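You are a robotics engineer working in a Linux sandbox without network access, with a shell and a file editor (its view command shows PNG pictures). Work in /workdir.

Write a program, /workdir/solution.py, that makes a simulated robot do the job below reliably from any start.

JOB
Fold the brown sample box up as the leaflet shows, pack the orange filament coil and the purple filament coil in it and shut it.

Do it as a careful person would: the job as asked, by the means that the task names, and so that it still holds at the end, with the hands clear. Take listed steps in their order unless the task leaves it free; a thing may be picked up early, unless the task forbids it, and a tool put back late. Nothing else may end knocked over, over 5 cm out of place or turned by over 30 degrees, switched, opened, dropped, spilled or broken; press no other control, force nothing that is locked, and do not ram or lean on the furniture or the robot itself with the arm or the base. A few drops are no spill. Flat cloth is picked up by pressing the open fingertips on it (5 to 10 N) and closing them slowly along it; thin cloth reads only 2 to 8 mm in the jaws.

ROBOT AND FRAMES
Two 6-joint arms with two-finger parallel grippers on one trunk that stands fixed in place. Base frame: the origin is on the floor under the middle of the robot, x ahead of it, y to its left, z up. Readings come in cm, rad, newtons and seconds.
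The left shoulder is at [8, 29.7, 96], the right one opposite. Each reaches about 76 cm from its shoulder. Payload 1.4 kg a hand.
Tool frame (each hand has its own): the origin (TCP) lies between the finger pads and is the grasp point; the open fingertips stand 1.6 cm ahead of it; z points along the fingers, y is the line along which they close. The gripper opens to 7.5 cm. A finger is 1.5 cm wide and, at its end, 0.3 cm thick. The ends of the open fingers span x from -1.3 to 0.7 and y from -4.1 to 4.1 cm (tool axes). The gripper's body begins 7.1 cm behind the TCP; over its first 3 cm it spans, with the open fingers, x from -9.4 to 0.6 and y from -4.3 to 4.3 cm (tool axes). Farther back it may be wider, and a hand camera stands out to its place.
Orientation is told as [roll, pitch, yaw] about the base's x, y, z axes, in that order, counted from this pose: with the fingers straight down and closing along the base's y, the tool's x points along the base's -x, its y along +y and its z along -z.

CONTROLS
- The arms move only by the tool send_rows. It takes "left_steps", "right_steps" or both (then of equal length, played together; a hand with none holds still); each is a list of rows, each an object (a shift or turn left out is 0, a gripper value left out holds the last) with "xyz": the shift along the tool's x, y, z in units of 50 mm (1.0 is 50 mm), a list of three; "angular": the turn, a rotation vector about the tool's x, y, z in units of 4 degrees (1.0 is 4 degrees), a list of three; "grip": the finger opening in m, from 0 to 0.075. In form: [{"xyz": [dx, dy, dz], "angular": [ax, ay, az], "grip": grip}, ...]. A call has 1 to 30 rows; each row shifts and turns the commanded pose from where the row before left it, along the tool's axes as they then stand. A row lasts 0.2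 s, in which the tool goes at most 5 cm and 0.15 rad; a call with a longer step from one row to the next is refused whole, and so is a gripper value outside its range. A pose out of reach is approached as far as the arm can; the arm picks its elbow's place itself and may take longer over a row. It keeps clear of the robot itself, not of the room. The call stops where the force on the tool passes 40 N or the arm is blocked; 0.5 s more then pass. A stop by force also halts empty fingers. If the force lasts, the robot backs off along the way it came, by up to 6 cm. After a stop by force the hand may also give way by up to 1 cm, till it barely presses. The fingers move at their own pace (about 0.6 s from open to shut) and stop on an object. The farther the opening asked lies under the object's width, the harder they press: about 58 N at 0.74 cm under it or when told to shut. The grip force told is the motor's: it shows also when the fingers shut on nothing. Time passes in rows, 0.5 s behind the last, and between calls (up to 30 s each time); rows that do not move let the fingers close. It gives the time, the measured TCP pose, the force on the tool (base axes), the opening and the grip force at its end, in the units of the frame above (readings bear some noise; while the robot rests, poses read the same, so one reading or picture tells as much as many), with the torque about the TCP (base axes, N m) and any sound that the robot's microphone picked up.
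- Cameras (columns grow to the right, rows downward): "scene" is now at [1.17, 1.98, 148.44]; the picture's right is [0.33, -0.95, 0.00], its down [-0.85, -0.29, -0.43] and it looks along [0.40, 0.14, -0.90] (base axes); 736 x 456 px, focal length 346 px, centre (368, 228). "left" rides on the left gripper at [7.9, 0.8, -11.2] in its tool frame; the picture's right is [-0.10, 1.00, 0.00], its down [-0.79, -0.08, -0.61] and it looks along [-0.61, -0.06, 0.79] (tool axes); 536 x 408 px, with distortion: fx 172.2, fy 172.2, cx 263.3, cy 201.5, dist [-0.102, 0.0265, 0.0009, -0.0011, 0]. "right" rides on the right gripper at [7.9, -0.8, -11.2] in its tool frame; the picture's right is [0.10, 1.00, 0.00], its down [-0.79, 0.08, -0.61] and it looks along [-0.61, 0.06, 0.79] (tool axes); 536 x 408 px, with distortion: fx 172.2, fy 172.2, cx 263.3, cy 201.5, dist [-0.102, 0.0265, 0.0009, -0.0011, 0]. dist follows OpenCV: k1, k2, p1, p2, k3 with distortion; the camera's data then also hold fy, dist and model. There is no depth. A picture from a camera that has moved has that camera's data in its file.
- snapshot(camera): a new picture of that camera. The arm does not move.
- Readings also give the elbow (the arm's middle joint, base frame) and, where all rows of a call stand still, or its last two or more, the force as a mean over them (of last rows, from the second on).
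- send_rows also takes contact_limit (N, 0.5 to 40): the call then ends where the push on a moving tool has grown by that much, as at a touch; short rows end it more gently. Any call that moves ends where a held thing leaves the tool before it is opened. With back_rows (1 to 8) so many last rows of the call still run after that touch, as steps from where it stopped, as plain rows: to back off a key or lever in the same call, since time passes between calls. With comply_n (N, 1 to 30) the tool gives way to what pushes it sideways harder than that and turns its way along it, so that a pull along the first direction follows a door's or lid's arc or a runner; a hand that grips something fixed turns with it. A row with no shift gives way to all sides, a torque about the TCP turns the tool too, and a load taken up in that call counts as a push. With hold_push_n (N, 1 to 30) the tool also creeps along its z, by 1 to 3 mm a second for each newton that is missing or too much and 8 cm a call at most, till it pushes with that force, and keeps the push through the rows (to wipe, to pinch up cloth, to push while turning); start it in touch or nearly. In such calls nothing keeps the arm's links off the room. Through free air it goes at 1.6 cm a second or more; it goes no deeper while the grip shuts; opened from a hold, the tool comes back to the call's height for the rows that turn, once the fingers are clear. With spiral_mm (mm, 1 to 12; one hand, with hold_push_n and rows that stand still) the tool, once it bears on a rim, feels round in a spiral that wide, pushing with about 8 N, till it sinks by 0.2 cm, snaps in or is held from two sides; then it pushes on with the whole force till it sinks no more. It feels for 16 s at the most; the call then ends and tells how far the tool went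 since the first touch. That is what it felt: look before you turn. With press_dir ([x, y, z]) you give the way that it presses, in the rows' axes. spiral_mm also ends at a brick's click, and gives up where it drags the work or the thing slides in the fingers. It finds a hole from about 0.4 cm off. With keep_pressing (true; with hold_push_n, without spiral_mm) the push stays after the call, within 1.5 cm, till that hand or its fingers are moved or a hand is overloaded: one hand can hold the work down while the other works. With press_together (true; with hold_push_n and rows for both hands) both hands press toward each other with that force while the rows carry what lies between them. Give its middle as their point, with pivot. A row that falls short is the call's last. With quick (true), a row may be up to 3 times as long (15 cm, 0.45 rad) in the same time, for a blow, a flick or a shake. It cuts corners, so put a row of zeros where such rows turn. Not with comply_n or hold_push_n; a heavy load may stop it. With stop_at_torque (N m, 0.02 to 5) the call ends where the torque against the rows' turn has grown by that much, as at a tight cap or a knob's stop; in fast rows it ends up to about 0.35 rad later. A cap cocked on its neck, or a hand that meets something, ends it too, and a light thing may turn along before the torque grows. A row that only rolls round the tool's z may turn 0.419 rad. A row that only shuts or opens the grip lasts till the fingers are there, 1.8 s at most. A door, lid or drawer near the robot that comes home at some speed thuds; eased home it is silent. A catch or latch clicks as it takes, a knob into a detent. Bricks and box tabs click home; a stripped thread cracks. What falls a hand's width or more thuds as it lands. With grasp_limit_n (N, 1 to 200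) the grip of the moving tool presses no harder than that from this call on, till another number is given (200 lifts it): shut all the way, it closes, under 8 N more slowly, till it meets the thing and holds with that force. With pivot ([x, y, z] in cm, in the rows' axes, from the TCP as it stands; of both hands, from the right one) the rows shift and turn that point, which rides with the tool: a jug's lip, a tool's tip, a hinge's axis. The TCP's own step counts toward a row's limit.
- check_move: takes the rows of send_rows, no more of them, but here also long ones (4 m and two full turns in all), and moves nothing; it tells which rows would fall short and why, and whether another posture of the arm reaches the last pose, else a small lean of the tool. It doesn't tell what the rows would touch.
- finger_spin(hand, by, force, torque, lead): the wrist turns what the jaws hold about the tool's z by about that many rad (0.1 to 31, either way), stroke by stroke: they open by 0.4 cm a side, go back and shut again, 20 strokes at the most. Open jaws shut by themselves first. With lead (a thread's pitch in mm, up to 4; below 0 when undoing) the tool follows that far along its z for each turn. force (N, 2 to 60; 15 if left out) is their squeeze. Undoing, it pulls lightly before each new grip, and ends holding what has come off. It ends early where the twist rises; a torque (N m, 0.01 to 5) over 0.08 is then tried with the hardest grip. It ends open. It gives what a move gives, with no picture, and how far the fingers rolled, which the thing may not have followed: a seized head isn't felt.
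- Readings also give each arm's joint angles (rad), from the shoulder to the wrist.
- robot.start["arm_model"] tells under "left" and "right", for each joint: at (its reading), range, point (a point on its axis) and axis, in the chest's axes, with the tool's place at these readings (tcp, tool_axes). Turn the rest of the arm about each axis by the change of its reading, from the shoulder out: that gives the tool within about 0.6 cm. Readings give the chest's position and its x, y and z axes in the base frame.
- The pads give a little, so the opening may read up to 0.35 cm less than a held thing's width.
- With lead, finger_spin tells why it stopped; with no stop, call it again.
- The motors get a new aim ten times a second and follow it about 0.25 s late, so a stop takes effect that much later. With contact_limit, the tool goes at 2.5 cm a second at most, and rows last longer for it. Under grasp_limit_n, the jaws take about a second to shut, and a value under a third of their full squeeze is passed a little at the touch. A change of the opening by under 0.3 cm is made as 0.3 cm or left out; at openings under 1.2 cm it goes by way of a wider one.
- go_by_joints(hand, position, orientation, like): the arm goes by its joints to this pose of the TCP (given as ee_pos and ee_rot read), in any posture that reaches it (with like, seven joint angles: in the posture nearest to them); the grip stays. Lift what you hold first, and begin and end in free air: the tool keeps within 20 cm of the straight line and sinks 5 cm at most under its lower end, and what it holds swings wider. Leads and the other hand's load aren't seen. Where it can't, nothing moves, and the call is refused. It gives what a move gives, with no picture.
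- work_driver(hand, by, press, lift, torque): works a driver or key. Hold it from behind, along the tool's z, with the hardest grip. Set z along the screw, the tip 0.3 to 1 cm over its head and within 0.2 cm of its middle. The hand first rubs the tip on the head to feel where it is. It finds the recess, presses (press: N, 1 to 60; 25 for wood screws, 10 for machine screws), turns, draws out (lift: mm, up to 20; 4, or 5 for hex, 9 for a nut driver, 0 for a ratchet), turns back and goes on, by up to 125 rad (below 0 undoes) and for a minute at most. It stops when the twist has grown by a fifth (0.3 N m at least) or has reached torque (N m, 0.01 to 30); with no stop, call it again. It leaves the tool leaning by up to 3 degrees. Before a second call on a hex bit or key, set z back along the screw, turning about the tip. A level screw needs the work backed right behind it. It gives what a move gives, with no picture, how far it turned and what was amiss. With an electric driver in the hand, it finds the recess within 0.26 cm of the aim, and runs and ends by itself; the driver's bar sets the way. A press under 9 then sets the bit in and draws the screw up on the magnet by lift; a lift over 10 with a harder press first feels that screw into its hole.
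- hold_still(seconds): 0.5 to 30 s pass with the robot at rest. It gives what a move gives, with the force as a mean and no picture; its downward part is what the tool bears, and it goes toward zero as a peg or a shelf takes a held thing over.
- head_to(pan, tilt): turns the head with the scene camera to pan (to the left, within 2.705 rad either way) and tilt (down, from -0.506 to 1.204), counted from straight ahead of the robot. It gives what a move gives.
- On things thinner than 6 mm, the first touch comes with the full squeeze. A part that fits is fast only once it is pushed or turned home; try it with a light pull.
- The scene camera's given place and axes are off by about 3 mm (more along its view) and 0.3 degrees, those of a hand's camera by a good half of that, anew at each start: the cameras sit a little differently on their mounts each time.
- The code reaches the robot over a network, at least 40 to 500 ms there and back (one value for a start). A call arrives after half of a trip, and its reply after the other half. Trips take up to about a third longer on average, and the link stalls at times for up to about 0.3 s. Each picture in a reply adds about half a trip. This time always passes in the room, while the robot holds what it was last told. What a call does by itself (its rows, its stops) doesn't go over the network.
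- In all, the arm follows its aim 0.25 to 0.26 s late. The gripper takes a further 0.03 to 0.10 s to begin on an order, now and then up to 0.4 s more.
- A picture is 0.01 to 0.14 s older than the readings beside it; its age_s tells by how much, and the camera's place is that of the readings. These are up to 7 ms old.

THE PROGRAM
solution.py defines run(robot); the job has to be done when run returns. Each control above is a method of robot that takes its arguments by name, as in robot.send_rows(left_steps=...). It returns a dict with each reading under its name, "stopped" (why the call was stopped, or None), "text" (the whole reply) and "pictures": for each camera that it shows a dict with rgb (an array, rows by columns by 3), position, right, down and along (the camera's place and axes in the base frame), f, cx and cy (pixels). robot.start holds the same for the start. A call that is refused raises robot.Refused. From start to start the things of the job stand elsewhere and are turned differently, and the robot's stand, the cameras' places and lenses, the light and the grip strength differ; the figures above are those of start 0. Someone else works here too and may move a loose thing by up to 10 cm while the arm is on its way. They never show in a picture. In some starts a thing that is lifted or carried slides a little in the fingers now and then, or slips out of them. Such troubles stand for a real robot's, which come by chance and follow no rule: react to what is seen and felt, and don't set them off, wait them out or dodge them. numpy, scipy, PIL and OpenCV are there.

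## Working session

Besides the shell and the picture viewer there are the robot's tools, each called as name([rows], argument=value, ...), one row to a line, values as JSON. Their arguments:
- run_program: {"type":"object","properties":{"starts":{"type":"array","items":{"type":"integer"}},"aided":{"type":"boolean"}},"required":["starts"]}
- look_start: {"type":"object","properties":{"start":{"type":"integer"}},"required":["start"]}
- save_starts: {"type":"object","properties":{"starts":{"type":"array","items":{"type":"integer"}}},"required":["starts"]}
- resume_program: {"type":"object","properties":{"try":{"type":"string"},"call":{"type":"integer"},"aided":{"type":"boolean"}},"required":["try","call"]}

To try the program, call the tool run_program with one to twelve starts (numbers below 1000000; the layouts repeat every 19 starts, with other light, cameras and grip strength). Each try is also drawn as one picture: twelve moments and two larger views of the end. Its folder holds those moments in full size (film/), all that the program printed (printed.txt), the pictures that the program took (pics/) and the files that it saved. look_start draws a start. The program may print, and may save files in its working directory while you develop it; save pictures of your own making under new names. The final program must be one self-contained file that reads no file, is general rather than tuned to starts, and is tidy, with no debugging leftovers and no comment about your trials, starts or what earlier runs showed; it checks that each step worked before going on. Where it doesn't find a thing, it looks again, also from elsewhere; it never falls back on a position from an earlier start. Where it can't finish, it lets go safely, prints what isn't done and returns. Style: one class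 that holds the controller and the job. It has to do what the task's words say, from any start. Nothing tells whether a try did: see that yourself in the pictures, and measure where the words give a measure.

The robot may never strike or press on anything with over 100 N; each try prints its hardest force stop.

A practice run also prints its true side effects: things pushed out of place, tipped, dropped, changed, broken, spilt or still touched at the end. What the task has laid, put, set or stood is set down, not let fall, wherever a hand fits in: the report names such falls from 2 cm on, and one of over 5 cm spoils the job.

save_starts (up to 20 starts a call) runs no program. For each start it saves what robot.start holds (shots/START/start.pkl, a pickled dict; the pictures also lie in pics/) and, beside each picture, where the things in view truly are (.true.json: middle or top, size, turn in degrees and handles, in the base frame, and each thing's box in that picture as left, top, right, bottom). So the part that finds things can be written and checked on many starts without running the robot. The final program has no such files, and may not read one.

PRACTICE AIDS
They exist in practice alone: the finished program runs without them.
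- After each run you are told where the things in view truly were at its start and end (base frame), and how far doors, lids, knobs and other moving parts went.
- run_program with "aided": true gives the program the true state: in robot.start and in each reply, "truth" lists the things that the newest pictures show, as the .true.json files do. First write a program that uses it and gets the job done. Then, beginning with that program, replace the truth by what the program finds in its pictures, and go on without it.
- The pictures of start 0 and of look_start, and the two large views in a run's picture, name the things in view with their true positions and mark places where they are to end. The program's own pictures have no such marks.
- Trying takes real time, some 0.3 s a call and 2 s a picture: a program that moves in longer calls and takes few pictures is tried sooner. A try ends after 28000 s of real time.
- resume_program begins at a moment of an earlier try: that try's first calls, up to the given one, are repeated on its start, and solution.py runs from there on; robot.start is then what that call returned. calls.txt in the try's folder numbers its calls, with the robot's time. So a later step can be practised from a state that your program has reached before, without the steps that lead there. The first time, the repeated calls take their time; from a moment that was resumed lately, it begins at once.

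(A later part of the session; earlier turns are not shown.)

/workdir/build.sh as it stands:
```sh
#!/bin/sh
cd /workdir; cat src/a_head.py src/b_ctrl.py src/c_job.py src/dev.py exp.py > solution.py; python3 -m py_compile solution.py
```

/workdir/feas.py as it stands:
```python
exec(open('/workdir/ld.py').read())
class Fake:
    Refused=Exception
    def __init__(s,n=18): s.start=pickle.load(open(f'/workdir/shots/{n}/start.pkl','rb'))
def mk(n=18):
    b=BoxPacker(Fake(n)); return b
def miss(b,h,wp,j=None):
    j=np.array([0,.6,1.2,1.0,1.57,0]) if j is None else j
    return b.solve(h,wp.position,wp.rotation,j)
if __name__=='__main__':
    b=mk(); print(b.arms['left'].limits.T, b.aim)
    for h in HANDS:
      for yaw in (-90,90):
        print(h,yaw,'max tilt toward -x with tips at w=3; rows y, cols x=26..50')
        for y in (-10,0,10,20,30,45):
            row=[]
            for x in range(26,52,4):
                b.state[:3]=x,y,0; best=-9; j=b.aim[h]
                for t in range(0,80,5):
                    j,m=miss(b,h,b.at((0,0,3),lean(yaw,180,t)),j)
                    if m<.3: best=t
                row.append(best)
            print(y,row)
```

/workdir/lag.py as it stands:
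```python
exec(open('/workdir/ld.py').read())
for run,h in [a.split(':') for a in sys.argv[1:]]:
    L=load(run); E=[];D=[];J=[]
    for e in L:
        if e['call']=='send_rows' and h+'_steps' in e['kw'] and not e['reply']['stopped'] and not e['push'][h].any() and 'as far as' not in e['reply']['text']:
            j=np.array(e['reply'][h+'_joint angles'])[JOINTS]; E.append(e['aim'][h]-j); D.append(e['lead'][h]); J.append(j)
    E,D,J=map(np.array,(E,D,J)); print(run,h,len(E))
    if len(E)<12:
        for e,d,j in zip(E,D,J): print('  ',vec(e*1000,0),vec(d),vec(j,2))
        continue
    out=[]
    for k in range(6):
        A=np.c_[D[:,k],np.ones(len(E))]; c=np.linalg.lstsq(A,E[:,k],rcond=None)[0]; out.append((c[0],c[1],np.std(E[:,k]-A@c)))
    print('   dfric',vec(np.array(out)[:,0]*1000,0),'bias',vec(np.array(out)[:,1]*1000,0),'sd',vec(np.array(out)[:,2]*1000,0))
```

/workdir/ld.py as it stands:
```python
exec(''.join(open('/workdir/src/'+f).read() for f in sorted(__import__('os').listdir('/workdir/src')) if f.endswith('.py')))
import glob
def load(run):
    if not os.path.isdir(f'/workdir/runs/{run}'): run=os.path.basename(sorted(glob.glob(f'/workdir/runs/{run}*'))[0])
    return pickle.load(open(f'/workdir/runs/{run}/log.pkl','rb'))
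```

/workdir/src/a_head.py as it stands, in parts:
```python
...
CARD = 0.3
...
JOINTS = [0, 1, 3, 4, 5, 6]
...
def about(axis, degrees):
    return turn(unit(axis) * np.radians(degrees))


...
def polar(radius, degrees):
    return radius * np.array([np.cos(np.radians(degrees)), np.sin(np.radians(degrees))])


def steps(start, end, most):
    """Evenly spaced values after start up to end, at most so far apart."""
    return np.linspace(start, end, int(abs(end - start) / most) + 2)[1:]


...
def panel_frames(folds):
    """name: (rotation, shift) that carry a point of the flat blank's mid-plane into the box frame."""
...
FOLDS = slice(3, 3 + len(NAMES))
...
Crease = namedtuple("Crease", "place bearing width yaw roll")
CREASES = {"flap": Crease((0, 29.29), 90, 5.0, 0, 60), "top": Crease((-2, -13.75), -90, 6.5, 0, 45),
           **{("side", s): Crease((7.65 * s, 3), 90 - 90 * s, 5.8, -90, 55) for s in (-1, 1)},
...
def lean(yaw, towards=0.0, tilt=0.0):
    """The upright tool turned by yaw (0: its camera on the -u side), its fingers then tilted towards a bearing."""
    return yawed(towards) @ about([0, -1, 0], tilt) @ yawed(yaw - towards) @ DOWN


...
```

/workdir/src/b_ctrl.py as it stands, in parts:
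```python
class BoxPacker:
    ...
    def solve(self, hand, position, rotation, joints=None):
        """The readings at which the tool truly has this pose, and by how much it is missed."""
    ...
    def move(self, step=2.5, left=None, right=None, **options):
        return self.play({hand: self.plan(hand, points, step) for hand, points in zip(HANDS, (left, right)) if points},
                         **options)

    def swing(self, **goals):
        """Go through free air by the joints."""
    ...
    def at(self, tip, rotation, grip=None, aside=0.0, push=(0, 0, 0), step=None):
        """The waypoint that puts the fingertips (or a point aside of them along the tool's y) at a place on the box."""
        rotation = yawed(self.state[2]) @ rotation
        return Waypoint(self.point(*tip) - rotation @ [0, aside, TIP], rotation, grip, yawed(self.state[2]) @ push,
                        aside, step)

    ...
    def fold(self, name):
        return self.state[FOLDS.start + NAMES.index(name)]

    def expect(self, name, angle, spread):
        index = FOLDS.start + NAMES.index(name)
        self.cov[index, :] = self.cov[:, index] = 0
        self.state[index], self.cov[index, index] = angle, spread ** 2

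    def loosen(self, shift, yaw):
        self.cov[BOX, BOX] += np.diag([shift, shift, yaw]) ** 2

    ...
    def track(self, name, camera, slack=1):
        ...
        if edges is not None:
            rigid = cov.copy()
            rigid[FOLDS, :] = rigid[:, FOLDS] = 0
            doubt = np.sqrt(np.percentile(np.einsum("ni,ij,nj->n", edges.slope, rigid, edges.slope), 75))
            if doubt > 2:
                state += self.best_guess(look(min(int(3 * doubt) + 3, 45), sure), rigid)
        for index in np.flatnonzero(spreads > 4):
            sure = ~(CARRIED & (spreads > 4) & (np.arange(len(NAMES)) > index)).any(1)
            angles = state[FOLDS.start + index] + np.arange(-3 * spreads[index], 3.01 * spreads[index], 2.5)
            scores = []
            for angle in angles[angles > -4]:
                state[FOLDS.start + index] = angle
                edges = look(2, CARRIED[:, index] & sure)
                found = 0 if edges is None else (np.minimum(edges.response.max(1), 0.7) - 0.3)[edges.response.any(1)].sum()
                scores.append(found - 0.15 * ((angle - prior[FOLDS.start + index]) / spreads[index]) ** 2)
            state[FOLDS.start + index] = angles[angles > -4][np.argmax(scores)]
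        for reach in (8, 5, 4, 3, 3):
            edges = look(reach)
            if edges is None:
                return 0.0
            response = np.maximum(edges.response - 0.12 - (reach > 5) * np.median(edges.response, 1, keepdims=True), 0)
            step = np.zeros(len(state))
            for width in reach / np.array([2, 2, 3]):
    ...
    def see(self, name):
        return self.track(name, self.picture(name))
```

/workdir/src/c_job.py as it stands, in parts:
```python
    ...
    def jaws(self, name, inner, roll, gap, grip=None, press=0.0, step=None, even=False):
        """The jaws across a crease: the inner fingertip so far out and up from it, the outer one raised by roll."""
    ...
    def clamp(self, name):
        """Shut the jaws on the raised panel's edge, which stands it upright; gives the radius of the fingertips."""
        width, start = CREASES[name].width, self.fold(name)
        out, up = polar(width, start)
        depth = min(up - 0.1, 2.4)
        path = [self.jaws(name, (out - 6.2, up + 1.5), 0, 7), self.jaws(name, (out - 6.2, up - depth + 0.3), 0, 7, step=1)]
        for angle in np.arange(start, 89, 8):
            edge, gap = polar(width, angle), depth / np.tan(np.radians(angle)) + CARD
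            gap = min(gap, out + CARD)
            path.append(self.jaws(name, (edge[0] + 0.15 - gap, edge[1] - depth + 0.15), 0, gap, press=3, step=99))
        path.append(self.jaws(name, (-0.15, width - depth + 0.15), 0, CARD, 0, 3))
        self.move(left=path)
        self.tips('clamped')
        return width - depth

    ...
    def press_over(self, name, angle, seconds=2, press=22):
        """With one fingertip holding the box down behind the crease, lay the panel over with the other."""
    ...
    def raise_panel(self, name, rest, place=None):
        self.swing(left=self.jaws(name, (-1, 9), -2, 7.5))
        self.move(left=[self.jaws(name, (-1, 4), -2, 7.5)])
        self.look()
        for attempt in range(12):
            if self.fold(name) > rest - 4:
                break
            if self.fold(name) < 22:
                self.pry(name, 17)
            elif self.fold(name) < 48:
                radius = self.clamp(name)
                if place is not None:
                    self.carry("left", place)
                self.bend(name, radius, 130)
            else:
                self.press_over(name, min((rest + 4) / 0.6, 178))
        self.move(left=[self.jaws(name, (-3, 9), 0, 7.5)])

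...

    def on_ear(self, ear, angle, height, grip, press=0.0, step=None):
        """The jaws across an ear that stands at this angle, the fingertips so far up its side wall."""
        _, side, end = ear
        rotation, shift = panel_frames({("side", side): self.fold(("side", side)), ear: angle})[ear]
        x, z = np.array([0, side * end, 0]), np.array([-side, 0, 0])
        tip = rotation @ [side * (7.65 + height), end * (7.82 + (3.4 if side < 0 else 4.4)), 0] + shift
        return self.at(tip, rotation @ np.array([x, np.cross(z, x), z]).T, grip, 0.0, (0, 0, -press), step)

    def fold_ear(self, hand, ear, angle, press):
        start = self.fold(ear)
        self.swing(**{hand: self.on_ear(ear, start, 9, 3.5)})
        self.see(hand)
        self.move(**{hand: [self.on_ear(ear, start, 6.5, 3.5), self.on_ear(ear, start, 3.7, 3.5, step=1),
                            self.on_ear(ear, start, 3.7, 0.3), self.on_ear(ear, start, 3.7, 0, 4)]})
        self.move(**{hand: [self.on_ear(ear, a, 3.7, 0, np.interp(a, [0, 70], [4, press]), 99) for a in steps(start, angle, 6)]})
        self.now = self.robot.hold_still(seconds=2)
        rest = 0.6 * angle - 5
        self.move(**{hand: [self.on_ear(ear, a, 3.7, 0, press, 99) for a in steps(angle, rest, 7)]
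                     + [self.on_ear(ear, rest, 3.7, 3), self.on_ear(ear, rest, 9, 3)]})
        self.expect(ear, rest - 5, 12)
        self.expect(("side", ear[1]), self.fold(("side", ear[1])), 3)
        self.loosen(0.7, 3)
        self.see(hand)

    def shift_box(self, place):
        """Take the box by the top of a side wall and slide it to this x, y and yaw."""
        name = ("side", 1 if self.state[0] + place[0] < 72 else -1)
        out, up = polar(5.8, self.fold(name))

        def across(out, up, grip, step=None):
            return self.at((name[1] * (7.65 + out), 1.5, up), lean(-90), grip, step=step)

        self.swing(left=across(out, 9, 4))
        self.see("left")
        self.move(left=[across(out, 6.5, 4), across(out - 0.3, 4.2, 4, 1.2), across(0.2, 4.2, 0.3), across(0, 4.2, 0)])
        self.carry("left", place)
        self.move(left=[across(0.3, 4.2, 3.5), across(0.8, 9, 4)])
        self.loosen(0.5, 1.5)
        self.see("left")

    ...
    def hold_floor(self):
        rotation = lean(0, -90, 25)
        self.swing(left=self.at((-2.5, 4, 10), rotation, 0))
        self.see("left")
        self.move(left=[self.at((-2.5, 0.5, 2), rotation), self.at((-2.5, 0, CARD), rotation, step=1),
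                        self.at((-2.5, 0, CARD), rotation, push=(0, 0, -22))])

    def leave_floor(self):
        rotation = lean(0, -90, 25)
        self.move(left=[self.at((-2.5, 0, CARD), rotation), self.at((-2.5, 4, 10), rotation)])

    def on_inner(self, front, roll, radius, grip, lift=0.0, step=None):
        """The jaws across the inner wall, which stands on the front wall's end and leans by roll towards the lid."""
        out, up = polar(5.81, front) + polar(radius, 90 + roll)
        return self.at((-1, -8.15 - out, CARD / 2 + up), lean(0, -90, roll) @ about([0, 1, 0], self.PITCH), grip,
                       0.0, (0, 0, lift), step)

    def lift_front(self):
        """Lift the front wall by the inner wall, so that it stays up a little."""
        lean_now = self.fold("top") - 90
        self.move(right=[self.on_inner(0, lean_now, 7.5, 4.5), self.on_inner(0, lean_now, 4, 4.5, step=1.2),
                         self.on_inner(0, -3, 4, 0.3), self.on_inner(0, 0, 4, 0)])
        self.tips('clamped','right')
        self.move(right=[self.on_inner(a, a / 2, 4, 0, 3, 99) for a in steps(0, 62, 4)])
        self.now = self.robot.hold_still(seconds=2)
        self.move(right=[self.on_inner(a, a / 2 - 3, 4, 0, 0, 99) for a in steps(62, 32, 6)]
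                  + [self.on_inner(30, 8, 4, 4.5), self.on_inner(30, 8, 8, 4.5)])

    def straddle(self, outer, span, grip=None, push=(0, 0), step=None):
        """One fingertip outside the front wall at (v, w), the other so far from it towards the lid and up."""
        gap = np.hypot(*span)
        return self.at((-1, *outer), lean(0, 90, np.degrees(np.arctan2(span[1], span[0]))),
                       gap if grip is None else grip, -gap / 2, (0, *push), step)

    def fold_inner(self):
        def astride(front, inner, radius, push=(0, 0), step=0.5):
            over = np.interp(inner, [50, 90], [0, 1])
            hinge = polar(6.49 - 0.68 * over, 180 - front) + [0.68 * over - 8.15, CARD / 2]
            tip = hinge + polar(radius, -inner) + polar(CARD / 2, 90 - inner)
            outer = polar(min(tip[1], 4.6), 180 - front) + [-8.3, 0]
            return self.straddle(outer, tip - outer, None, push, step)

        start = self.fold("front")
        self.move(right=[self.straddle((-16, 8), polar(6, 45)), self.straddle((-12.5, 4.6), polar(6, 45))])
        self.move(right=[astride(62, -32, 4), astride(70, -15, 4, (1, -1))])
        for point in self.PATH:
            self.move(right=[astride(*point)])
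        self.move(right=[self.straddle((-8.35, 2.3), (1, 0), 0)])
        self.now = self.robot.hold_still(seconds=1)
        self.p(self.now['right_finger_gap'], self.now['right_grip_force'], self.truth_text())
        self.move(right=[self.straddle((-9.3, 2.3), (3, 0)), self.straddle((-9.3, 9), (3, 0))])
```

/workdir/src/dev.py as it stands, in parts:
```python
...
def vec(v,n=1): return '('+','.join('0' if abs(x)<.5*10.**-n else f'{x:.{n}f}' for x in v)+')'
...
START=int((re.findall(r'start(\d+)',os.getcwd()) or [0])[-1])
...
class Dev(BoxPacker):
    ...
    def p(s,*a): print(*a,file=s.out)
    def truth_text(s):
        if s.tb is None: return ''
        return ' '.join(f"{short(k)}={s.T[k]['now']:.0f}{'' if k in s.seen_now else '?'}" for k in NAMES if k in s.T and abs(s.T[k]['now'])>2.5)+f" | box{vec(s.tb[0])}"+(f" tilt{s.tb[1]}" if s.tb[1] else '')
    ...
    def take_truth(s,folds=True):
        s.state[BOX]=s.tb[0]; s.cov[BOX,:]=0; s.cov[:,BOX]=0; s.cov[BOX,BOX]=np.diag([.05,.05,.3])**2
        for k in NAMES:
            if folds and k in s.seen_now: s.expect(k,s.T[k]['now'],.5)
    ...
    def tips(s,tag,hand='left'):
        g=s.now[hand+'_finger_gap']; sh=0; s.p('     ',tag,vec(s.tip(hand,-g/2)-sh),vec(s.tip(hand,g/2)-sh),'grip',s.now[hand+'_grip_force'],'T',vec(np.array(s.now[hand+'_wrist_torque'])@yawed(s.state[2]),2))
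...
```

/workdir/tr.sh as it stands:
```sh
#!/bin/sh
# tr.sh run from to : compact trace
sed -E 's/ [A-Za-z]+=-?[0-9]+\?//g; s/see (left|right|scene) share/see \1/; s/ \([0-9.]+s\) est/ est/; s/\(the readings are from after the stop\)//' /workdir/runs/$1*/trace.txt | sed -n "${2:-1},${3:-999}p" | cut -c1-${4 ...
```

```bash
cd /workdir; ./tr.sh 021 1 99 190
```

```text
RESUMED ('020_start12', 149) ee diff ['(0,-0.01,0)', '(0.03,0,-0.01)']
#151 t=357 L(-2.5,4.0,10.0) d(0.2,-0.1,-0.2) F(4,-1,0) g0.0 front=60 top=3 inner=90 Sn=78 EnF=81 EnB=74 Sf=79 EfF=82 EfB=81 | box(38.5,7.4,-0.5)
#152 see left 0.68 est front=60 top=3 inner=90 Sn=81 EnF=79 EnB=77 Sf=73 EfF=82 EfB=82 (38.2,7.2,-0.3) TRUE front=60 top=3 inner=90 Sn=78 EnF=81 EnB=74 Sf=79 EfF=82 EfB=81 | box(38.5,7.4,-0.
#153 t=360 L(-2.5,0,0.3) d(-0.1,0.7,-0.3) F(1,2,28) g0.0 front=60 top=3 inner=89 Sn=78 EnF=81 EnB=74 Sf=79 EfF=82 EfB=81 | box(38.5,7.4,-0.5)
#154 t=363 R(-1.0,-12.5,4.6) d(0,-0.2,-1.1) F(1,-1,2) g6.0 front=55 top=3 inner=84 Sn=78 EnF=81 EnB=74 Sf=79 EfF=82 EfB=81 | box(38.5,7.4,-0.5)
#155 t=366 R(-1.0,-9.9,4.3) d(-0.1,-0.2,-0.5) F(-1,-1,-3) g4.7 front=63 top=4 inner=99 Sn=77 EnF=84 EnB=74 Sf=79 EfF=82 EfB=81 | box(38.5,7.4,-0.5)
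#156 t=368 R(-1.0,-9.4,4.5) d(0,0.4,-0.1) F(-4,-2,4) g4.4 front=74 top=4 inner=98 Sn=78 EnF=103 EnB=74 Sf=79 EfF=98 EfB=81 | box(38.5,7.4,-0.5)
#157 t=370 R(-1.0,-9.2,4.5) d(0,1.1,0.1) F(-6,-2,7) g4.1 front=86 inner=101 Sn=84 EnF=122 EnB=74 Sf=83 EfF=116 EfB=81 | box(38.5,7.4,-0.5)
#158 t=373 R(-1.0,-8.8,4.6) d(0.1,1.3,0.7) F(-5,-7,11) g3.9 front=91 inner=102 Sn=89 EnF=132 EnB=74 Sf=87 EfF=125 EfB=81 | box(38.5,7.4,-0.4)
#159 t=374 R(-1.0,-8.4,3.9) d(0.1,1.2,1.5) F(-5,-7,14) g3.7 front=91 top=-8 inner=110 Sn=89 EnF=131 EnB=74 Sf=87 EfF=124 EfB=81 | box(38.5,7.4,-0.4)
#160 t=375 R(-1.0,-8.3,3.1) d(0.1,1.3,2.3) F(0,-5,22) g3.7 front=91 top=-10 inner=112 Sn=89 EnF=130 EnB=74 Sf=88 EfF=123 EfB=81 | box(38.5,7.4,-0.4)
#161 t=376 R(-1.0,-8.3,2.6) d(0.1,1.5,2.9) F(2,-1,16) g3.5 front=91 top=-13 inner=115 Sn=90 EnF=130 EnB=74 Sf=88 EfF=123 EfB=81 | box(38.5,7.4,-0.4)
#162 t=377 R(-1.0,-8.3,2.4) d(0.2,1.7,3.2) F(2,1,14) g3.3 front=91 top=-14 inner=116 Sn=90 EnF=130 EnB=74 Sf=88 EfF=122 EfB=81 | box(38.5,7.4,-0.4)
#163 t=378 R(-1.0,-8.4,2.3) d(0.2,1.7,3.4) F(1,-1,12) g3.3 front=91 top=-14 inner=117 Sn=91 EnF=130 EnB=74 Sf=89 EfF=122 EfB=81 | box(38.5,7.4,-0.4)
3.19 50.8 front=91 top=-15 inner=118 Sn=92 EnF=130 EnB=74 Sf=89 EfF=122 EfB=81 | box(38.5,7.4,-0.4)
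#165 t=382 R(-1.0,-9.3,9.0) d(-0.4,-0.5,-0.9) F(0,0,-2) g3.0 front=65 inner=93 Sn=82 EnF=84 EnB=74 Sf=83 EfF=85 EfB=81 | box(38.5,7.4,-0.4)
#166 t=385 L(-2.5,4.0,10.0) d(0,0,0) F(-1,-1,-2) g0.0 front=62 inner=92 Sn=82 EnF=84 EnB=74 Sf=82 EfF=84 EfB=81 | box(38.5,7.4,-0.4)
#167 see right 0.60 est front=62 top=3 inner=89 Sn=81 EnF=79 EnB=77 Sf=73 EfF=82 EfB=82 (38.3,7.2,-0.4) TRUE front=62 inner=92 Sn=82 EnF=84 EnB=74 Sf=82 EfF=84 EfB=81 | box(38.5,7.4,-0.4)
#168 see scene 0.75 est front=62 top=3 inner=89 Sn=81 EnF=79 EnB=77 Sf=73 EfF=82 EfB=82 (38.3,7.2,-0.5) TRUE front=62 inner=92 Sn=82 EnF=84 EnB=74 Sf=82 EfF=84 EfB=81 | box(38.5,7.4,-0.4)
```

```bash
cd /workdir; python3 - <<'E'
exec(open('/workdir/ld.py').read())
for run in ('021','020_start18'):
  L=load(run)
  for e in L:
    if e['call']=='send_rows' and 'right_steps' in e['kw'] and not e['push']['right'].any():
        j=np.array(e['reply']['right_joint angles'])[JOINTS]
        print(e['n'],vec((e['aim']['right']-j)*1000,0),vec(e['lead']['right'],0),vec(j,2))
E
python3 lag.py 020_start12:left 020_start18:left
```

```text
2 (8,0,4,20,-2,-1) (-1,-1,1,-1,1,-1) (-0.03,-0.16,1.99,1.29,1.57,0.07)
123 (-2,1,-13,15,4,3) (1,1,-1,-1,-1,-1) (0.54,0.37,1.80,0.81,1.48,0.02)
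125 (-1,0,0,10,-6,-3) (-1,-1,1,-1,-1,-1) (0.43,0.15,2.24,0.36,1.29,-0.58)
127 (4,-1,-9,23,4,15) (1,1,-1,-1,1,1) (0.56,0.24,2.10,0.34,1.59,0.55)
132 (0,1,-6,-7,6,1) (1,1,-1,1,1,1) (0.68,0.48,2.00,0.33,1.77,0.63)
135 (36,47,-88,95,54,25) (0,-1,-1,1,-1,0) (0.73,0.43,1.78,0.66,1.84,0.67)
137 (29,-46,-15,46,54,22) (1,1,1,-1,0,1) (0.18,0.68,2.02,0.21,0.70,0.26)
146 (30,110,-45,45,146,23) (-1,-1,1,1,-1,-1) (0.66,0.79,1.39,0.82,1.39,0.66)
148 (35,46,-122,96,73,31) (-1,-1,-1,1,-1,-1) (0.66,0.76,1.36,0.97,1.46,0.65)
154 (22,-32,-35,84,47,5) (1,1,1,-1,1,1) (0.35,0.63,2.00,0.11,0.76,0.48)
163 (27,103,-55,56,139,23) (-1,-1,1,0,-1,-1) (0.66,0.80,1.40,0.81,1.40,0.66)
165 (33,40,-110,92,75,31) (-1,-1,-1,1,-1,0) (0.66,0.77,1.35,0.98,1.46,0.65)
2 (3,1,-8,-17,5,6) (1,-1,1,1,-1,1) (-0.16,0.30,1.50,1.36,1.57,-0.24)
114 (0,-7,5,-1,0,0) (1,1,1,-1,-1,1) (0.55,0.37,1.80,0.82,1.49,0.04)
116 (-5,-1,-4,2,-6,-11) (-1,-1,1,-1,-1,-1) (0.46,0.15,2.22,0.40,1.37,-0.56)
118 (5,-2,-6,19,4,12) (1,1,-1,-1,1,1) (0.57,0.26,2.06,0.38,1.67,0.56)
123 (2,4,-10,2,18,1) (1,1,-1,1,1,1) (0.69,0.50,1.97,0.38,1.83,0.63)
126 (-84,-254,254,-221,-151,-88) (0,-1,-1,1,-1,0) (0.86,0.76,1.39,1.03,2.12,0.78)
128 (49,-24,-7,2,41,62) (1,1,1,-1,0,1) (0.18,0.67,2.00,0.29,0.79,0.23)
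137 (19,129,-71,97,111,25) (-1,-1,1,1,0,-1) (0.68,0.80,1.36,0.84,1.49,0.64)
139 (39,73,-148,105,41,49) (-1,-1,-1,1,0,-1) (0.66,0.76,1.32,1.03,1.56,0.62)
020_start12 left 42
   dfric (0,2,-2,0,-1,0) bias (-1,-1,0,-4,-2,-1) sd (2,6,7,11,8,8)
020_start18 left 40
   dfric (-2,3,0,-4,-3,3) bias (-1,1,-6,2,-1,-2) sd (3,6,5,12,9,8)
```

```bash
cd /workdir; python3 - <<'E'
a=open('src/a_head.py').read()
a=a.replace('"top": Crease((-2, -13.75), -90, 6.5, 0, 45)','"inner": Crease((-2, -14.55), -90, 5.7, 0, 45)')
open('src/a_head.py','w').write(a)
b=open('src/b_ctrl.py').read()
b=b.replace('''            angles = state[FOLDS.start + index] + np.arange(-3 * spreads[index], 3.01 * spreads[index], 2.5)
''','''            angles = state[FOLDS.start + index] + np.arange(-9 * spreads[index], 4.01 * spreads[index], 2.5)
''').replace('''found - 0.15 * ((angle - prior[FOLDS.start + index]) / spreads[index]) ** 2)''','''found - min(0.15 * ((angle - prior[FOLDS.start + index]) / spreads[index]) ** 2, 1.2))''')
open('src/b_ctrl.py','w').write(b)
c=open('src/c_job.py').read()
c=c.replace("path = [self.jaws(name, (out - 6.2, up + 1.5), 0, 7), self.jaws(name, (out - 6.2, up - depth + 0.3), 0, 7, step=1)]",
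 "path = [self.jaws(name, (out - 6, up + 1.5), 0, 7.5), self.jaws(name, (out - 6, up - depth + 0.3), 0, 7.5, step=1)]")
c=c.replace("self.press_over(name, min((rest + 4) / 0.6, 178))","self.press_over(name, min((rest + 4) / 0.6 + 10, 178))")
c=c[:c.index("    def on_ear(")]+'''    def on_ear(self, ear, angle, height, grip, press=0.0, step=None):
        """The jaws across an ear that stands at this angle, the fingertips so far up its side wall."""
        _, side, end = ear
        rotation, shift = panel_frames({("side", side): self.fold(("side", side)) + self.BIAS, ear: angle})[ear]
        x, z = np.array([0, side * end, 0]), np.array([-side, 0, 0])
        tip = rotation @ [side * (7.65 + height), end * (7.82 + (3.4 if side < 0 else 4.4)), 0] + shift
        tool = np.array([x, np.cross(z, x), z]).T @ about([0, 1, 0], -self.EAR_PITCH * (side > 0))
        return self.at(tip, rotation @ tool, grip, 0.0, (0, 0, -press), step)

    def fold_ear(self, hand, ear, angle, press):
        start, height = self.fold(ear), self.HEIGHT
        self.swing(**{hand: self.on_ear(ear, start, 9, 3.5)})
        self.see(hand)
        self.move(**{hand: [self.on_ear(ear, start, 6.5, 3.5), self.on_ear(ear, start, height, 3.5, step=1),
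                            self.on_ear(ear, start, height, 0.3), self.on_ear(ear, start, height, 0, 4)]})
        path = [self.on_ear(ear, a, height, 0, np.interp(a, [0, 70], [4, press]), 99) for a in steps(start, angle, 6)]
        for k in range(0, len(path), 5 if ear[1] > 0 else 99):
            self.move(**{hand: path[k:k + (5 if ear[1] > 0 else 99)]})
        self.now = self.robot.hold_still(seconds=2)
        rest = 0.6 * angle - 5
        self.move(**{hand: [self.on_ear(ear, a, height, 0, press, 99) for a in steps(angle, rest, 7)]})
        self.move(**{hand: [self.on_ear(ear, rest, height, 3)]})
        self.move(**{hand: [self.on_ear(ear, rest, 9, 3)]})
        self.expect(ear, rest - 5, 8)
        self.expect(("side", ear[1]), self.fold(("side", ear[1])), 3)
        self.loosen(0.7, 3)
        self.see(hand)

'''+c[c.index("    def shift_box("):c.index("    def lift_front(")]+'''    def lift_front(self):
        """Lift the front wall by the inner wall, so that it stays up a little."""
        lean_now = self.fold("inner") - 90
        self.move(right=[self.on_inner(0, lean_now, 7.5, 4.5), self.on_inner(0, lean_now, 3.6, 4.5, step=1.2),
                         self.on_inner(0, -13, 3.6, 0.3), self.on_inner(0, -10, 3.6, 0)])
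        self.tips('clamped','right')
        self.move(right=[self.on_inner(a, 0.4 * a - 10, 3.6, 0, 3, 99) for a in steps(0, 50, 4)])
        self.now = self.robot.hold_still(seconds=1.5)
        self.move(right=[self.on_inner(a, 0.4 * a - 14, 3.6, 0, 0, 99) for a in steps(50, 26, 6)]
                  + [self.on_inner(24, -8, 3.6, 4.5), self.on_inner(24, -8, 8, 4.5)])

    def straddle(self, outer, span, grip=None, push=(0, 0), step=None):
        """One fingertip outside the front wall at (v, w), the other so far from it towards the lid and up."""
        gap = np.hypot(*span)
        return self.at((-1, *outer), lean(0, 90, np.degrees(np.arctan2(span[1], span[0]))),
                       gap if grip is None else grip, -gap / 2, (0, *push), step)

    def lock_front(self):
        self.swing(right=self.straddle((-20, 9), polar(3.5, 55)))
        self.move(right=[self.straddle((-20, 2.3), polar(3.5, 55))])
        for outer, gap, push in (((-14.3, 2.3), 4.5, 1), ((-12.5, 3), 5.5, 2), ((-10.3, 4), 6, 2), ((-8.5, 4.6), 6, 2)):
            self.move(right=[self.straddle(outer, polar(gap, 55), None, (push, 0), 0.8)])
        for inner, radius, push in ((-25, 4, (2, 0)), (0, 3.6, (1, -1)), (20, 3.6, (0, -3)), (40, 3.7, (0, -6)), (55, 3.8, (0, -8)),
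                                    (70, 3.8, (0, -6)), (90, 3.6, (0, -2))):
            over = np.interp(inner, [45, 90], [0, 90])
            tip = [-8.15, 5.96] + polar(0.68, 90 - over) + polar(radius, -inner) + polar(CARD / 2, 90 - inner)
            outer = np.array([-8.5, min(tip[1], 4.6)])
            self.move(right=[self.straddle(outer, tip - outer, None, push, 0.5)])
        self.move(right=[self.straddle((-8.35, 2.3), (1, 0), 0)])
        self.now = self.robot.hold_still(seconds=1)
        self.p(self.now['right_finger_gap'], self.now['right_grip_force'], self.truth_text())
        self.move(right=[self.straddle((-9.3, 2.3), (3, 0)), self.straddle((-9.3, 9), (3, 0))])
'''
c=c.replace("out, up = polar(5.81, front) + polar(radius, 90 + roll)","out, up = polar(6.49, front) + polar(radius, 90 + roll)")
open('src/c_job.py','w').write(c)
E
cat > exp.py <<'E'
def calib(d):
    for k in range(2):
        d.swing(left=d.at((-3,12+3*k,10-4*k),lean(-10-40*k,-30,15+20*k),0)); d.see('left')
def experiment(d):
    d.BIAS,d.EAR_PITCH,d.HEIGHT={12:(0,0,3.7),31:(0,20,3.7),50:(5,0,4.2),69:(5,20,3.9)}[START]
    d.take_truth(); d.swing(right=d.at((-8,-45,22),lean(0),0)); calib(d)
    d.raise_panel(('side',-1),90,(38,16,0))
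    d.raise_panel(('side',1),90)
    d.raise_panel('inner',60)
    for ear in (('ear',1,1),('ear',-1,1),('ear',-1,-1)): d.fold_ear('left',ear,148,9)
    d.shift_box((38,7,0))
    d.swing(left=d.at((0,16,14),lean(0),0))
    for k in range(2):
        d.swing(right=d.at((-3,-18-3*k,12-3*k),lean(30+30*k,60,10+15*k),7.5)); d.see('right')
    d.fold_ear('right',('ear',1,-1),148,9)
    d.PITCH=-12
    d.swing(right=d.on_inner(0,-20,10,4.5)); d.see('right')
    d.hold_floor(); d.lift_front()
    d.expect('front',24,6); d.expect('inner',62,6); d.see('right')
    d.lock_front(); d.leave_floor()
    d.see('right'); d.see('scene')
E
./build.sh; python3 - <<'E'
exec(open('/workdir/feas.py').read().split("if __name__")[0])
b=mk(); b.BIAS,b.EAR_PITCH=0,20; b.expect(('side',1),90,1)
for h,y,ear in (('left',16,('ear',1,1)),('right',7,('ear',1,-1))):
  b.state[:3]=38,y,0; j=b.aim[h]
  for a in (0,50,100,148):
    wp=b.on_ear(ear,a,3.7,0); j,m=b.solve(h,wp.position,wp.rotation,j); print(h,a,vec(j,2),round(m,2),'z',vec(wp.rotation[:,2],2),'x',vec(wp.rotation[:,0],2))
b.PITCH=-12
for wp in [b.on_inner(50,10,3.6,0),b.straddle((-20,2.3),polar(3.5,55)),b.straddle((-8.5,4.6),polar(6,55))]:
    j,m=b.solve('right',wp.position,wp.rotation,j); print(vec(j,2),round(m,2))
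E
```

```text
left 0 (-0.01,0.66,1.70,0.79,1.22,-1.58) 0.0 z (0,-0.34,-0.94) x (0,0.94,-0.34)
left 50 (0.06,0.45,2.06,0.35,1.36,-0.61) 0.0 z (0.26,-0.22,-0.94) x (-0.72,0.60,-0.34)
left 100 (0.22,0.42,2.11,0.28,1.70,0.37) 0.0 z (0.34,0.06,-0.94) x (-0.93,-0.16,-0.34)
left 148 (0.31,0.58,1.82,0.63,1.91,1.31) 0.0 z (0.18,0.29,-0.94) x (-0.50,-0.80,-0.34)
right 0 (0.52,0.82,1.41,0.73,1.27,-1.02) 0.0 z (0,0.34,-0.94) x (0,-0.94,-0.34)
right 50 (0.62,0.68,1.67,0.43,1.54,-0.07) 0.0 z (0.26,0.22,-0.94) x (-0.72,-0.60,-0.34)
right 100 (0.74,0.79,1.47,0.65,1.84,0.88) 0.0 z (0.34,-0.06,-0.94) x (-0.93,0.16,-0.34)
right 148 (0.76,1.12,0.84,1.25,1.92,1.79) 0.01 z (0.18,-0.29,-0.94) x (-0.50,0.80,-0.34)
(0.74,0.67,1.47,0.96,1.84,0.71) 0.0
(0.09,0.73,2.01,0.28,0.62,0.15) 0.0
(0.41,0.66,2.00,-0.03,0.71,0.65) 0.0
```

run_program(starts=[12,31,50,69], aided=true)

```text
start 12: the program ran to its end; ended at 520 s after 225 calls; force stops 2, the hardest at 40 N; side effects: none; picture: runs/022_start12/film.png
truly, at the start (base frame, cm): brown sample box middle [36.4, 14.1, 74.2], turned -5.0 degrees; orange filament coil middle [32.3, -21.4, 74.8], turned 78.0 degrees; brown sample box inside top [36.4, 14.3, 74.3], turned -5.0 degrees; purple filament coil middle [61.8, -16.3, 74.8], turned -154.0 degrees; brown sample box left side middle [25.9, 15.0, 74.2], turned to -0.0 degrees (shut 90.0, open 0.0); brown sample box left front ear middle [25.0, 4.3, 74.2], turned to 0.0 degrees (shut 90.0, open 0.0); brown sample box front wall middle [35.5, 3.1, 74.2], turned to 0.0 degrees (shut 90.0, open 0.0); brown sample box wall top middle [35.2, -0.1, 74.2], turned to -0.0 degrees (shut 90.0, open 0.0); brown sample box inner wall middle [35.0, -3.3, 74.2],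 turned to -0.0 degrees (shut 90.0, open 0.0); brown sample box left back ear middle [26.8, 25.7, 74.2], turned to -0.0 degrees (shut 90.0, open 0.0); brown sample box back wall middle [37.3, 25.2, 74.2], turned to -0.1 degrees (shut 90.0, open 0.0); brown sample box right side middle [46.9, 13.3, 74.2], turned to -0.0 degrees (shut 90.0, open 0.0); brown sample box right front ear middle [46.0, 2.5, 74.2], turned to 0.0 degrees (shut 90.0, open 0.0); brown sample box right back ear middle [47.8, 24.0, 74.2], turned to -0.0 degrees (shut 90.0, open 0.0); brown sample box lid middle [38.2, 35.7, 74.2], turned to 0.0 degrees (shut 90.0, open 0.0); brown sample box left lid wing middle [28.8, 36.8, 74.2], turned to -0.0 degrees (shut 90.0, open 0.0)
truly, at the end (base frame, cm): brown sample box middle [31.6, 13.9, 74.1], turned -22.0 degrees; orange filament coil middle [32.3, -21.4, 74.8], turned 78.0 degrees; brown sample box inside top [31.7, 14.1, 74.3], turned -22.0 degrees; purple filament coil middle [61.8, -16.3, 74.8], turned -154.0 degrees; brown sample box right back ear middle [41.4, 18.9, 78.2], turned to 81.1 degrees (shut 90.0, open 0.0); brown sample box right side middle [40.4, 10.4, 76.4], turned to 50.5 degrees (shut 90.0, open 0.0); brown sample box right front ear middle [36.4, 0.4, 76.4], turned to 0.2 degrees (shut 90.0, open 0.0); brown sample box back wall middle [35.7, 24.2, 74.2], turned to 0.1 degrees (shut 90.0, open 0.0); brown sample box left side middle [24.3, 16.9, 77.1], turned to 86.1 degrees (shut 90.0, open 0.0); brown sample box front wall middle [27.5, 3.7, 74.2], turned to 0.0 degrees (shut 90.0, open 0.0); brown sample box left back ear middle [27.8, 27.0, 77.0], turned to -11.9 degrees (shut 90.0, open 0.0); brown sample box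 inner wall middle [25.7, -0.7, 76.8], turned to 66.9 degrees (shut 90.0, open 0.0); brown sample box wall top middle [26.3, 0.7, 74.2], turned to -0.1 degrees (shut 90.0, open 0.0); brown sample box left front ear middle [19.9, 7.1, 77.0], turned to -9.1 degrees (shut 90.0, open 0.0); brown sample box lid middle [39.7, 34.0, 74.2], turned to -0.1 degrees (shut 90.0, open 0.0); brown sample box right lid wing middle [48.6, 30.8, 74.2], turned to 0.8 degrees (shut 90.0, open 0.0)
truly, parts that move: brown sample box left side turns from 90 (shut) to 0 (open) degrees: -0 at the start, -0 to 149.5 on the way, 86.1 at the end; brown sample box left front ear turns from 90 (shut) to 0 (open) degrees: 0 at the start, -30.3 to 0.9 on the way, -9.1 at the end; brown sample box front wall turns from 90 (shut) to 0 (open) degrees: 0 at the start, -0.4 to 0.7 on the way, 0 at the end; brown sample box wall top turns from 90 (shut) to 0 (open) degrees: -0 at the start, -0.5 to 7.7 on the way, -0.1 at the end; brown sample box inner wall turns from 90 (shut) to 0 (open) degrees: -0 at the start, -0.1 to 123.7 on the way, 66.9 at the end; brown sample box left back ear turns from 90 (shut) to 0 (open) degrees: -0 at the start, -30.6 to 0.8 on the way, -11.9 at the end; brown sample box back wall turns from 90 (shut) to 0 (open) degrees: -0.1 at the start, -2.3 to 0.2 on the way, 0.1 at the end; brown sample box right side turns from 90 (shut) to 0 (open) degrees: -0 at the start, -0 to 142.5 on the way, 50.5 at the end

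start 31: the program ran to its end; ended at 566 s after 238 calls; force stops 1, the hardest at 40 N; side effects: sample box front is still touched; sample box roll is still touched; sample box inner is still touched; picture: runs/022_start31/film.png
truly, at the start (base frame, cm): brown sample box middle [36.4, 14.1, 74.2], turned -5.0 degrees; orange filament coil middle [32.3, -21.4, 74.8], turned 78.0 degrees; brown sample box inside top [36.4, 14.3, 74.3], turned -5.0 degrees; purple filament coil middle [61.8, -16.3, 74.8], turned -154.0 degrees; brown sample box left side middle [25.9, 15.0, 74.2], turned to -0.0 degrees (shut 90.0, open 0.0); brown sample box left front ear middle [25.0, 4.3, 74.2], turned to 0.0 degrees (shut 90.0, open 0.0); brown sample box front wall middle [35.5, 3.1, 74.2], turned to 0.0 degrees (shut 90.0, open 0.0); brown sample box left back ear middle [26.8, 25.7, 74.2], turned to -0.0 degrees (shut 90.0, open 0.0); brown sample box back wall middle [37.3, 25.2, 74.2], turned to -0.1 degrees (shut 90.0, open 0.0); brown sample box wall top middle [35.2, -0.1, 74.2], turned to -0.0 degrees (shut 90.0, open 0.0); brown sample box right side middle [46.9, 13.3, 74.2], turned to -0.0 degrees (shut 90.0, open 0.0); brown sample box inner wall middle [35.0, -3.3, 74.2], turned to -0.0 degrees (shut 90.0, open 0.0); brown sample box right front ear middle [46.0, 2.5, 74.2], turned to 0.0 degrees (shut 90.0, open 0.0); brown sample box right back ear middle [47.8, 24.0, 74.2], turned to -0.0 degrees (shut 90.0, open 0.0); brown sample box lid middle [38.2, 35.7, 74.2], turned to 0.0 degrees (shut 90.0, open 0.0); brown sample box left lid wing middle [28.8, 36.8, 74.2], turned to -0.0 degrees (shut 90.0, open 0.0)
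truly, at the end (base frame, cm): brown sample box middle [39.7, 6.7, 76.9], turned -2.0 degrees; orange filament coil middle [32.3, -21.4, 74.8], turned 78.0 degrees; brown sample box inside top [39.7, 6.9, 77.0], turned -2.0 degrees; purple filament coil middle [61.8, -16.3, 74.8], turned -154.0 degrees; brown sample box inner wall middle [39.8, 0.7, 84.4], turned to 111.3 degrees (shut 90.0, open 0.0); brown sample box wall top middle [39.7, -2.0, 84.7], turned to -0.2 degrees (shut 90.0, open 0.0); brown sample box front wall middle [39.6, -1.6, 81.5], turned to 70.6 degrees (shut 90.0, open 0.0); brown sample box left front ear middle [34.7, -0.3, 81.8], turned to 87.0 degrees (shut 90.0, open 0.0); brown sample box right front ear middle [44.7, 0.3, 81.3], turned to 104.6 degrees (shut 90.0, open 0.0); brown sample box left back ear middle [35.0, 15.7, 78.2], turned to 78.2 degrees (shut 90.0, open 0.0); brown sample box left side middle [32.0, 7.5, 79.9], turned to 85.6 degrees (shut 90.0, open 0.0); brown sample box right back ear middle [45.0, 15.3, 78.0], turned to 80.9 degrees (shut 90.0, open 0.0); brown sample box back wall middle [40.0, 17.6, 74.8], turned to 7.5 degrees (shut 90.0, open 0.0); brown sample box right side middle [47.7, 7.1, 79.5], turned to 85.9 degrees (shut 90.0, open 0.0); brown sample box lid middle [40.3, 28.1, 74.5], turned to 4.1 degrees (shut 90.0, open 0.0); brown sample box left lid wing middle [30.8, 28.7, 74.7], turned to 0.4 degrees (shut 90.0, open 0.0)
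truly, parts that move: brown sample box left side turns from 90 (shut) to 0 (open) degrees: -0 at the start, -0 to 143.5 on the way, 85.6 at the end; brown sample box left front ear turns from 90 (shut) to 0 (open) degrees: 0 at the start, -20.3 to 145.7 on the way, 87 at the end; brown sample box front wall turns from 90 (shut) to 0 (open) degrees: 0 at the start, -0.5 to 85.6 on the way, 70.6 at the end; brown sample box left back ear turns from 90 (shut) to 0 (open) degrees: -0 at the start, -20.4 to 146.8 on the way, 78.2 at the end; brown sample box back wall turns from 90 (shut) to 0 (open) degrees: -0.1 at the start, -1.4 to 7.5 on the way, 7.5 at the end; brown sample box wall top turns from 90 (shut) to 0 (open) degrees: -0 at the start, -4.5 to 13.5 on the way, -0.2 at the end; brown sample box right side turns from 90 (shut) to 0 (open) degrees: -0 at the start, -0 to 138.4 on the way, 85.9 at the end; brown sample box inner wall turns from 90 (shut) to 0 (open) degrees: -0 at the start, -0.2 to 117.8 on the way, 111.3 at the end

start 50: the program ran to its end; ended at 562 s after 239 calls; force stops 1, the hardest at 40 N; side effects: none; picture: runs/022_start50/film.png
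truly, at the start (base frame, cm): brown sample box middle [36.4, 14.1, 74.2], turned -5.0 degrees; orange filament coil middle [32.3, -21.4, 74.8], turned 78.0 degrees; brown sample box inside top [36.4, 14.3, 74.3], turned -5.0 degrees; purple filament coil middle [61.8, -16.3, 74.8], turned -154.0 degrees; brown sample box lid flap middle [39.1, 45.7, 74.1], turned to -0.0 degrees (shut 90.0, open 0.0); brown sample box left lid wing middle [28.8, 36.8, 74.2], turned to -0.0 degrees (shut 90.0, open 0.0); brown sample box inner wall middle [35.0, -3.3, 74.2], turned to -0.0 degrees (shut 90.0, open 0.0); brown sample box lid middle [38.2, 35.7, 74.2], turned to 0.0 degrees (shut 90.0, open 0.0); brown sample box wall top middle [35.2, -0.1, 74.2], turned to -0.0 degrees (shut 90.0, open 0.0); brown sample box right lid wing middle [47.7, 35.2, 74.2], turned to -0.0 degrees (shut 90.0, open 0.0); brown sample box front wall middle [35.5, 3.1, 74.2], turned to 0.0 degrees (shut 90.0, open 0.0); brown sample box right front ear middle [46.0, 2.5, 74.2], turned to 0.0 degrees (shut 90.0, open 0.0); brown sample box left front ear middle [25.0, 4.3, 74.2], turned to 0.0 degrees (shut 90.0, open 0.0); brown sample box back wall middle [37.3, 25.2, 74.2], turned to -0.1 degrees (shut 90.0, open 0.0); brown sample box left back ear middle [26.8, 25.7, 74.2], turned to -0.0 degrees (shut 90.0, open 0.0); third computer middle [16.5, 81.0, 82.6], turned 150.0 degrees
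truly, at the end (base frame, cm): brown sample box middle [33.6, 16.9, 74.2], turned 15.0 degrees; orange filament coil middle [32.3, -21.4, 74.8], turned 78.0 degrees; brown sample box inside top [33.6, 17.0, 74.3], turned 15.0 degrees; purple filament coil middle [61.8, -16.3, 74.8], turned -154.0 degrees; brown sample box left front ear middle [30.2, 6.1, 77.6], turned to 56.1 degrees (shut 90.0, open 0.0); brown sample box inner wall middle [37.8, 1.7, 76.8], turned to 67.6 degrees (shut 90.0, open 0.0); brown sample box front wall middle [36.5, 6.2, 74.1], turned to 0.0 degrees (shut 90.0, open 0.0); brown sample box right front ear middle [44.3, 8.6, 77.0], turned to 0.1 degrees (shut 90.0, open 0.0); brown sample box left side middle [25.4, 14.6, 76.9], turned to 72.8 degrees (shut 90.0, open 0.0); brown sample box wall top middle [37.4, 3.1, 74.2], turned to 1.0 degrees (shut 90.0, open 0.0); brown sample box right side middle [41.5, 19.0, 77.0], turned to 80.8 degrees (shut 90.0, open 0.0); brown sample box left back ear middle [25.9, 23.4, 77.8], turned to 79.7 degrees (shut 90.0, open 0.0); brown sample box right back ear middle [36.5, 26.2, 77.5], turned to 81.8 degrees (shut 90.0, open 0.0); brown sample box back wall middle [30.7, 27.6, 74.2], turned to -0.1 degrees (shut 90.0, open 0.0); brown sample box lid middle [27.9, 37.7, 74.1], turned to 0.1 degrees (shut 90.0, open 0.0); brown sample box left lid wing middle [18.7, 35.6, 74.2], turned to 0.3 degrees (shut 90.0, open 0.0)
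truly, parts that move: brown sample box lid flap turns from 90 (shut) to 0 (open) degrees: -0 at the start, -0 to -0 on the way, 0 at the end; brown sample box left lid wing turns from 90 (shut) to 0 (open) degrees: -0 at the start, -0 to 0.3 on the way, 0.3 at the end; brown sample box inner wall turns from 90 (shut) to 0 (open) degrees: -0 at the start, -0.2 to 122.9 on the way, 67.6 at the end; brown sample box lid turns from 90 (shut) to 0 (open) degrees: 0 at the start, -0.2 to 0.1 on the way, 0.1 at the end; brown sample box wall top turns from 90 (shut) to 0 (open) degrees: -0 at the start, -0.7 to 7.9 on the way, 1 at the end; brown sample box right lid wing turns from 90 (shut) to 0 (open) degrees: -0 at the start, -0 to 0.2 on the way, 0.2 at the end; brown sample box front wall turns from 90 (shut) to 0 (open) degrees: 0 at the start, -0.4 to 0.9 on the way, 0 at the end; brown sample box right front ear turns from 90 (shut) to 0 (open) degrees: 0 at the start, -11.8 to 0.6 on the way, 0.1 at the end

start 69: the program ran to its end; ended at 533 s after 231 calls; force stops 1, the hardest at 40 N; side effects: none; picture: runs/022_start69/film.png
truly, at the start (base frame, cm): brown sample box middle [36.4, 14.1, 74.2], turned -5.0 degrees; orange filament coil middle [32.3, -21.4, 74.8], turned 78.0 degrees; brown sample box inside top [36.4, 14.3, 74.3], turned -5.0 degrees; purple filament coil middle [61.8, -16.3, 74.8], turned -154.0 degrees; brown sample box inner wall middle [35.0, -3.3, 74.2], turned to -0.0 degrees (shut 90.0, open 0.0); brown sample box left lid wing middle [28.8, 36.8, 74.2], turned to -0.0 degrees (shut 90.0, open 0.0); brown sample box lid flap middle [39.1, 45.7, 74.1], turned to -0.0 degrees (shut 90.0, open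 0.0); brown sample box wall top middle [35.2, -0.1, 74.2], turned to -0.0 degrees (shut 90.0, open 0.0); brown sample box lid middle [38.2, 35.7, 74.2], turned to 0.0 degrees (shut 90.0, open 0.0); brown sample box front wall middle [35.5, 3.1, 74.2], turned to 0.0 degrees (shut 90.0, open 0.0); brown sample box left back ear middle [26.8, 25.7, 74.2], turned to -0.0 degrees (shut 90.0, open 0.0); brown sample box right front ear middle [46.0, 2.5, 74.2], turned to 0.0 degrees (shut 90.0, open 0.0); brown sample box left front ear middle [25.0, 4.3, 74.2], turned to 0.0 degrees (shut 90.0, open 0.0); brown sample box back wall middle [37.3, 25.2, 74.2], turned to -0.1 degrees (shut 90.0, open 0.0); brown sample box right lid wing middle [47.7, 35.2, 74.2], turned to -0.0 degrees (shut 90.0, open 0.0); brown sample box right back ear middle [47.8, 24.0, 74.2], turned to -0.0 degrees (shut 90.0, open 0.0)
truly, at the end (base frame, cm): brown sample box middle [38.4, 7.3, 74.1], turned 0.0 degrees; orange filament coil middle [32.3, -21.4, 74.8], turned 78.0 degrees; brown sample box inside top [38.4, 7.5, 74.3], turned 0.0 degrees; purple filament coil middle [61.8, -16.3, 74.8], turned -154.0 degrees; brown sample box inner wall middle [38.5, -2.8, 81.3], turned to 72.0 degrees (shut 90.0, open 0.0); brown sample box wall top middle [38.5, -4.7, 79.0], turned to 11.9 degrees (shut 90.0, open 0.0); brown sample box left front ear middle [33.3, -0.9, 77.4], turned to 82.5 degrees (shut 90.0, open 0.0); brown sample box left back ear middle [33.3, 15.6, 77.4], turned to 79.7 degrees (shut 90.0, open 0.0); brown sample box front wall middle [38.5, -2.7, 76.4], turned to 50.8 degrees (shut 90.0, open 0.0); brown sample box right front ear middle [43.4, -0.8, 77.2], turned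 to 84.2 degrees (shut 90.0, open 0.0); brown sample box left side middle [30.4, 7.3, 77.0], turned to 82.8 degrees (shut 90.0, open 0.0); brown sample box right back ear middle [43.4, 15.6, 77.2], turned to 81.0 degrees (shut 90.0, open 0.0); brown sample box back wall middle [38.4, 18.4, 74.2], turned to 0.0 degrees (shut 90.0, open 0.0); brown sample box right side middle [46.3, 7.3, 77.1], turned to 86.2 degrees (shut 90.0, open 0.0); brown sample box lid middle [38.4, 28.9, 74.2], turned to -0.0 degrees (shut 90.0, open 0.0); brown sample box left lid wing middle [29.0, 29.3, 74.2], turned to 0.3 degrees (shut 90.0, open 0.0)
truly, parts that move: brown sample box inner wall turns from 90 (shut) to 0 (open) degrees: -0 at the start, -0.2 to 125.6 on the way, 72 at the end; brown sample box left lid wing turns from 90 (shut) to 0 (open) degrees: -0 at the start, -0 to 0.4 on the way, 0.3 at the end; brown sample box lid flap turns from 90 (shut) to 0 (open) degrees: -0 at the start, -0 to -0 on the way, 0 at the end; brown sample box wall top turns from 90 (shut) to 0 (open) degrees: -0 at the start, -0.8 to 29.5 on the way, 11.9 at the end; brown sample box lid turns from 90 (shut) to 0 (open) degrees: 0 at the start, -0.5 to 0.2 on the way, -0 at the end; brown sample box front wall turns from 90 (shut) to 0 (open) degrees: 0 at the start, -0.4 to 91 on the way, 50.8 at the end; brown sample box left back ear turns from 90 (shut) to 0 (open) degrees: -0 at the start, -8.9 to 144.7 on the way, 79.7 at the end; brown sample box right front ear turns from 90 (shut) to 0 (open) degrees: 0 at the start, -17.9 to 147 on the way, 84.2 at the end
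```

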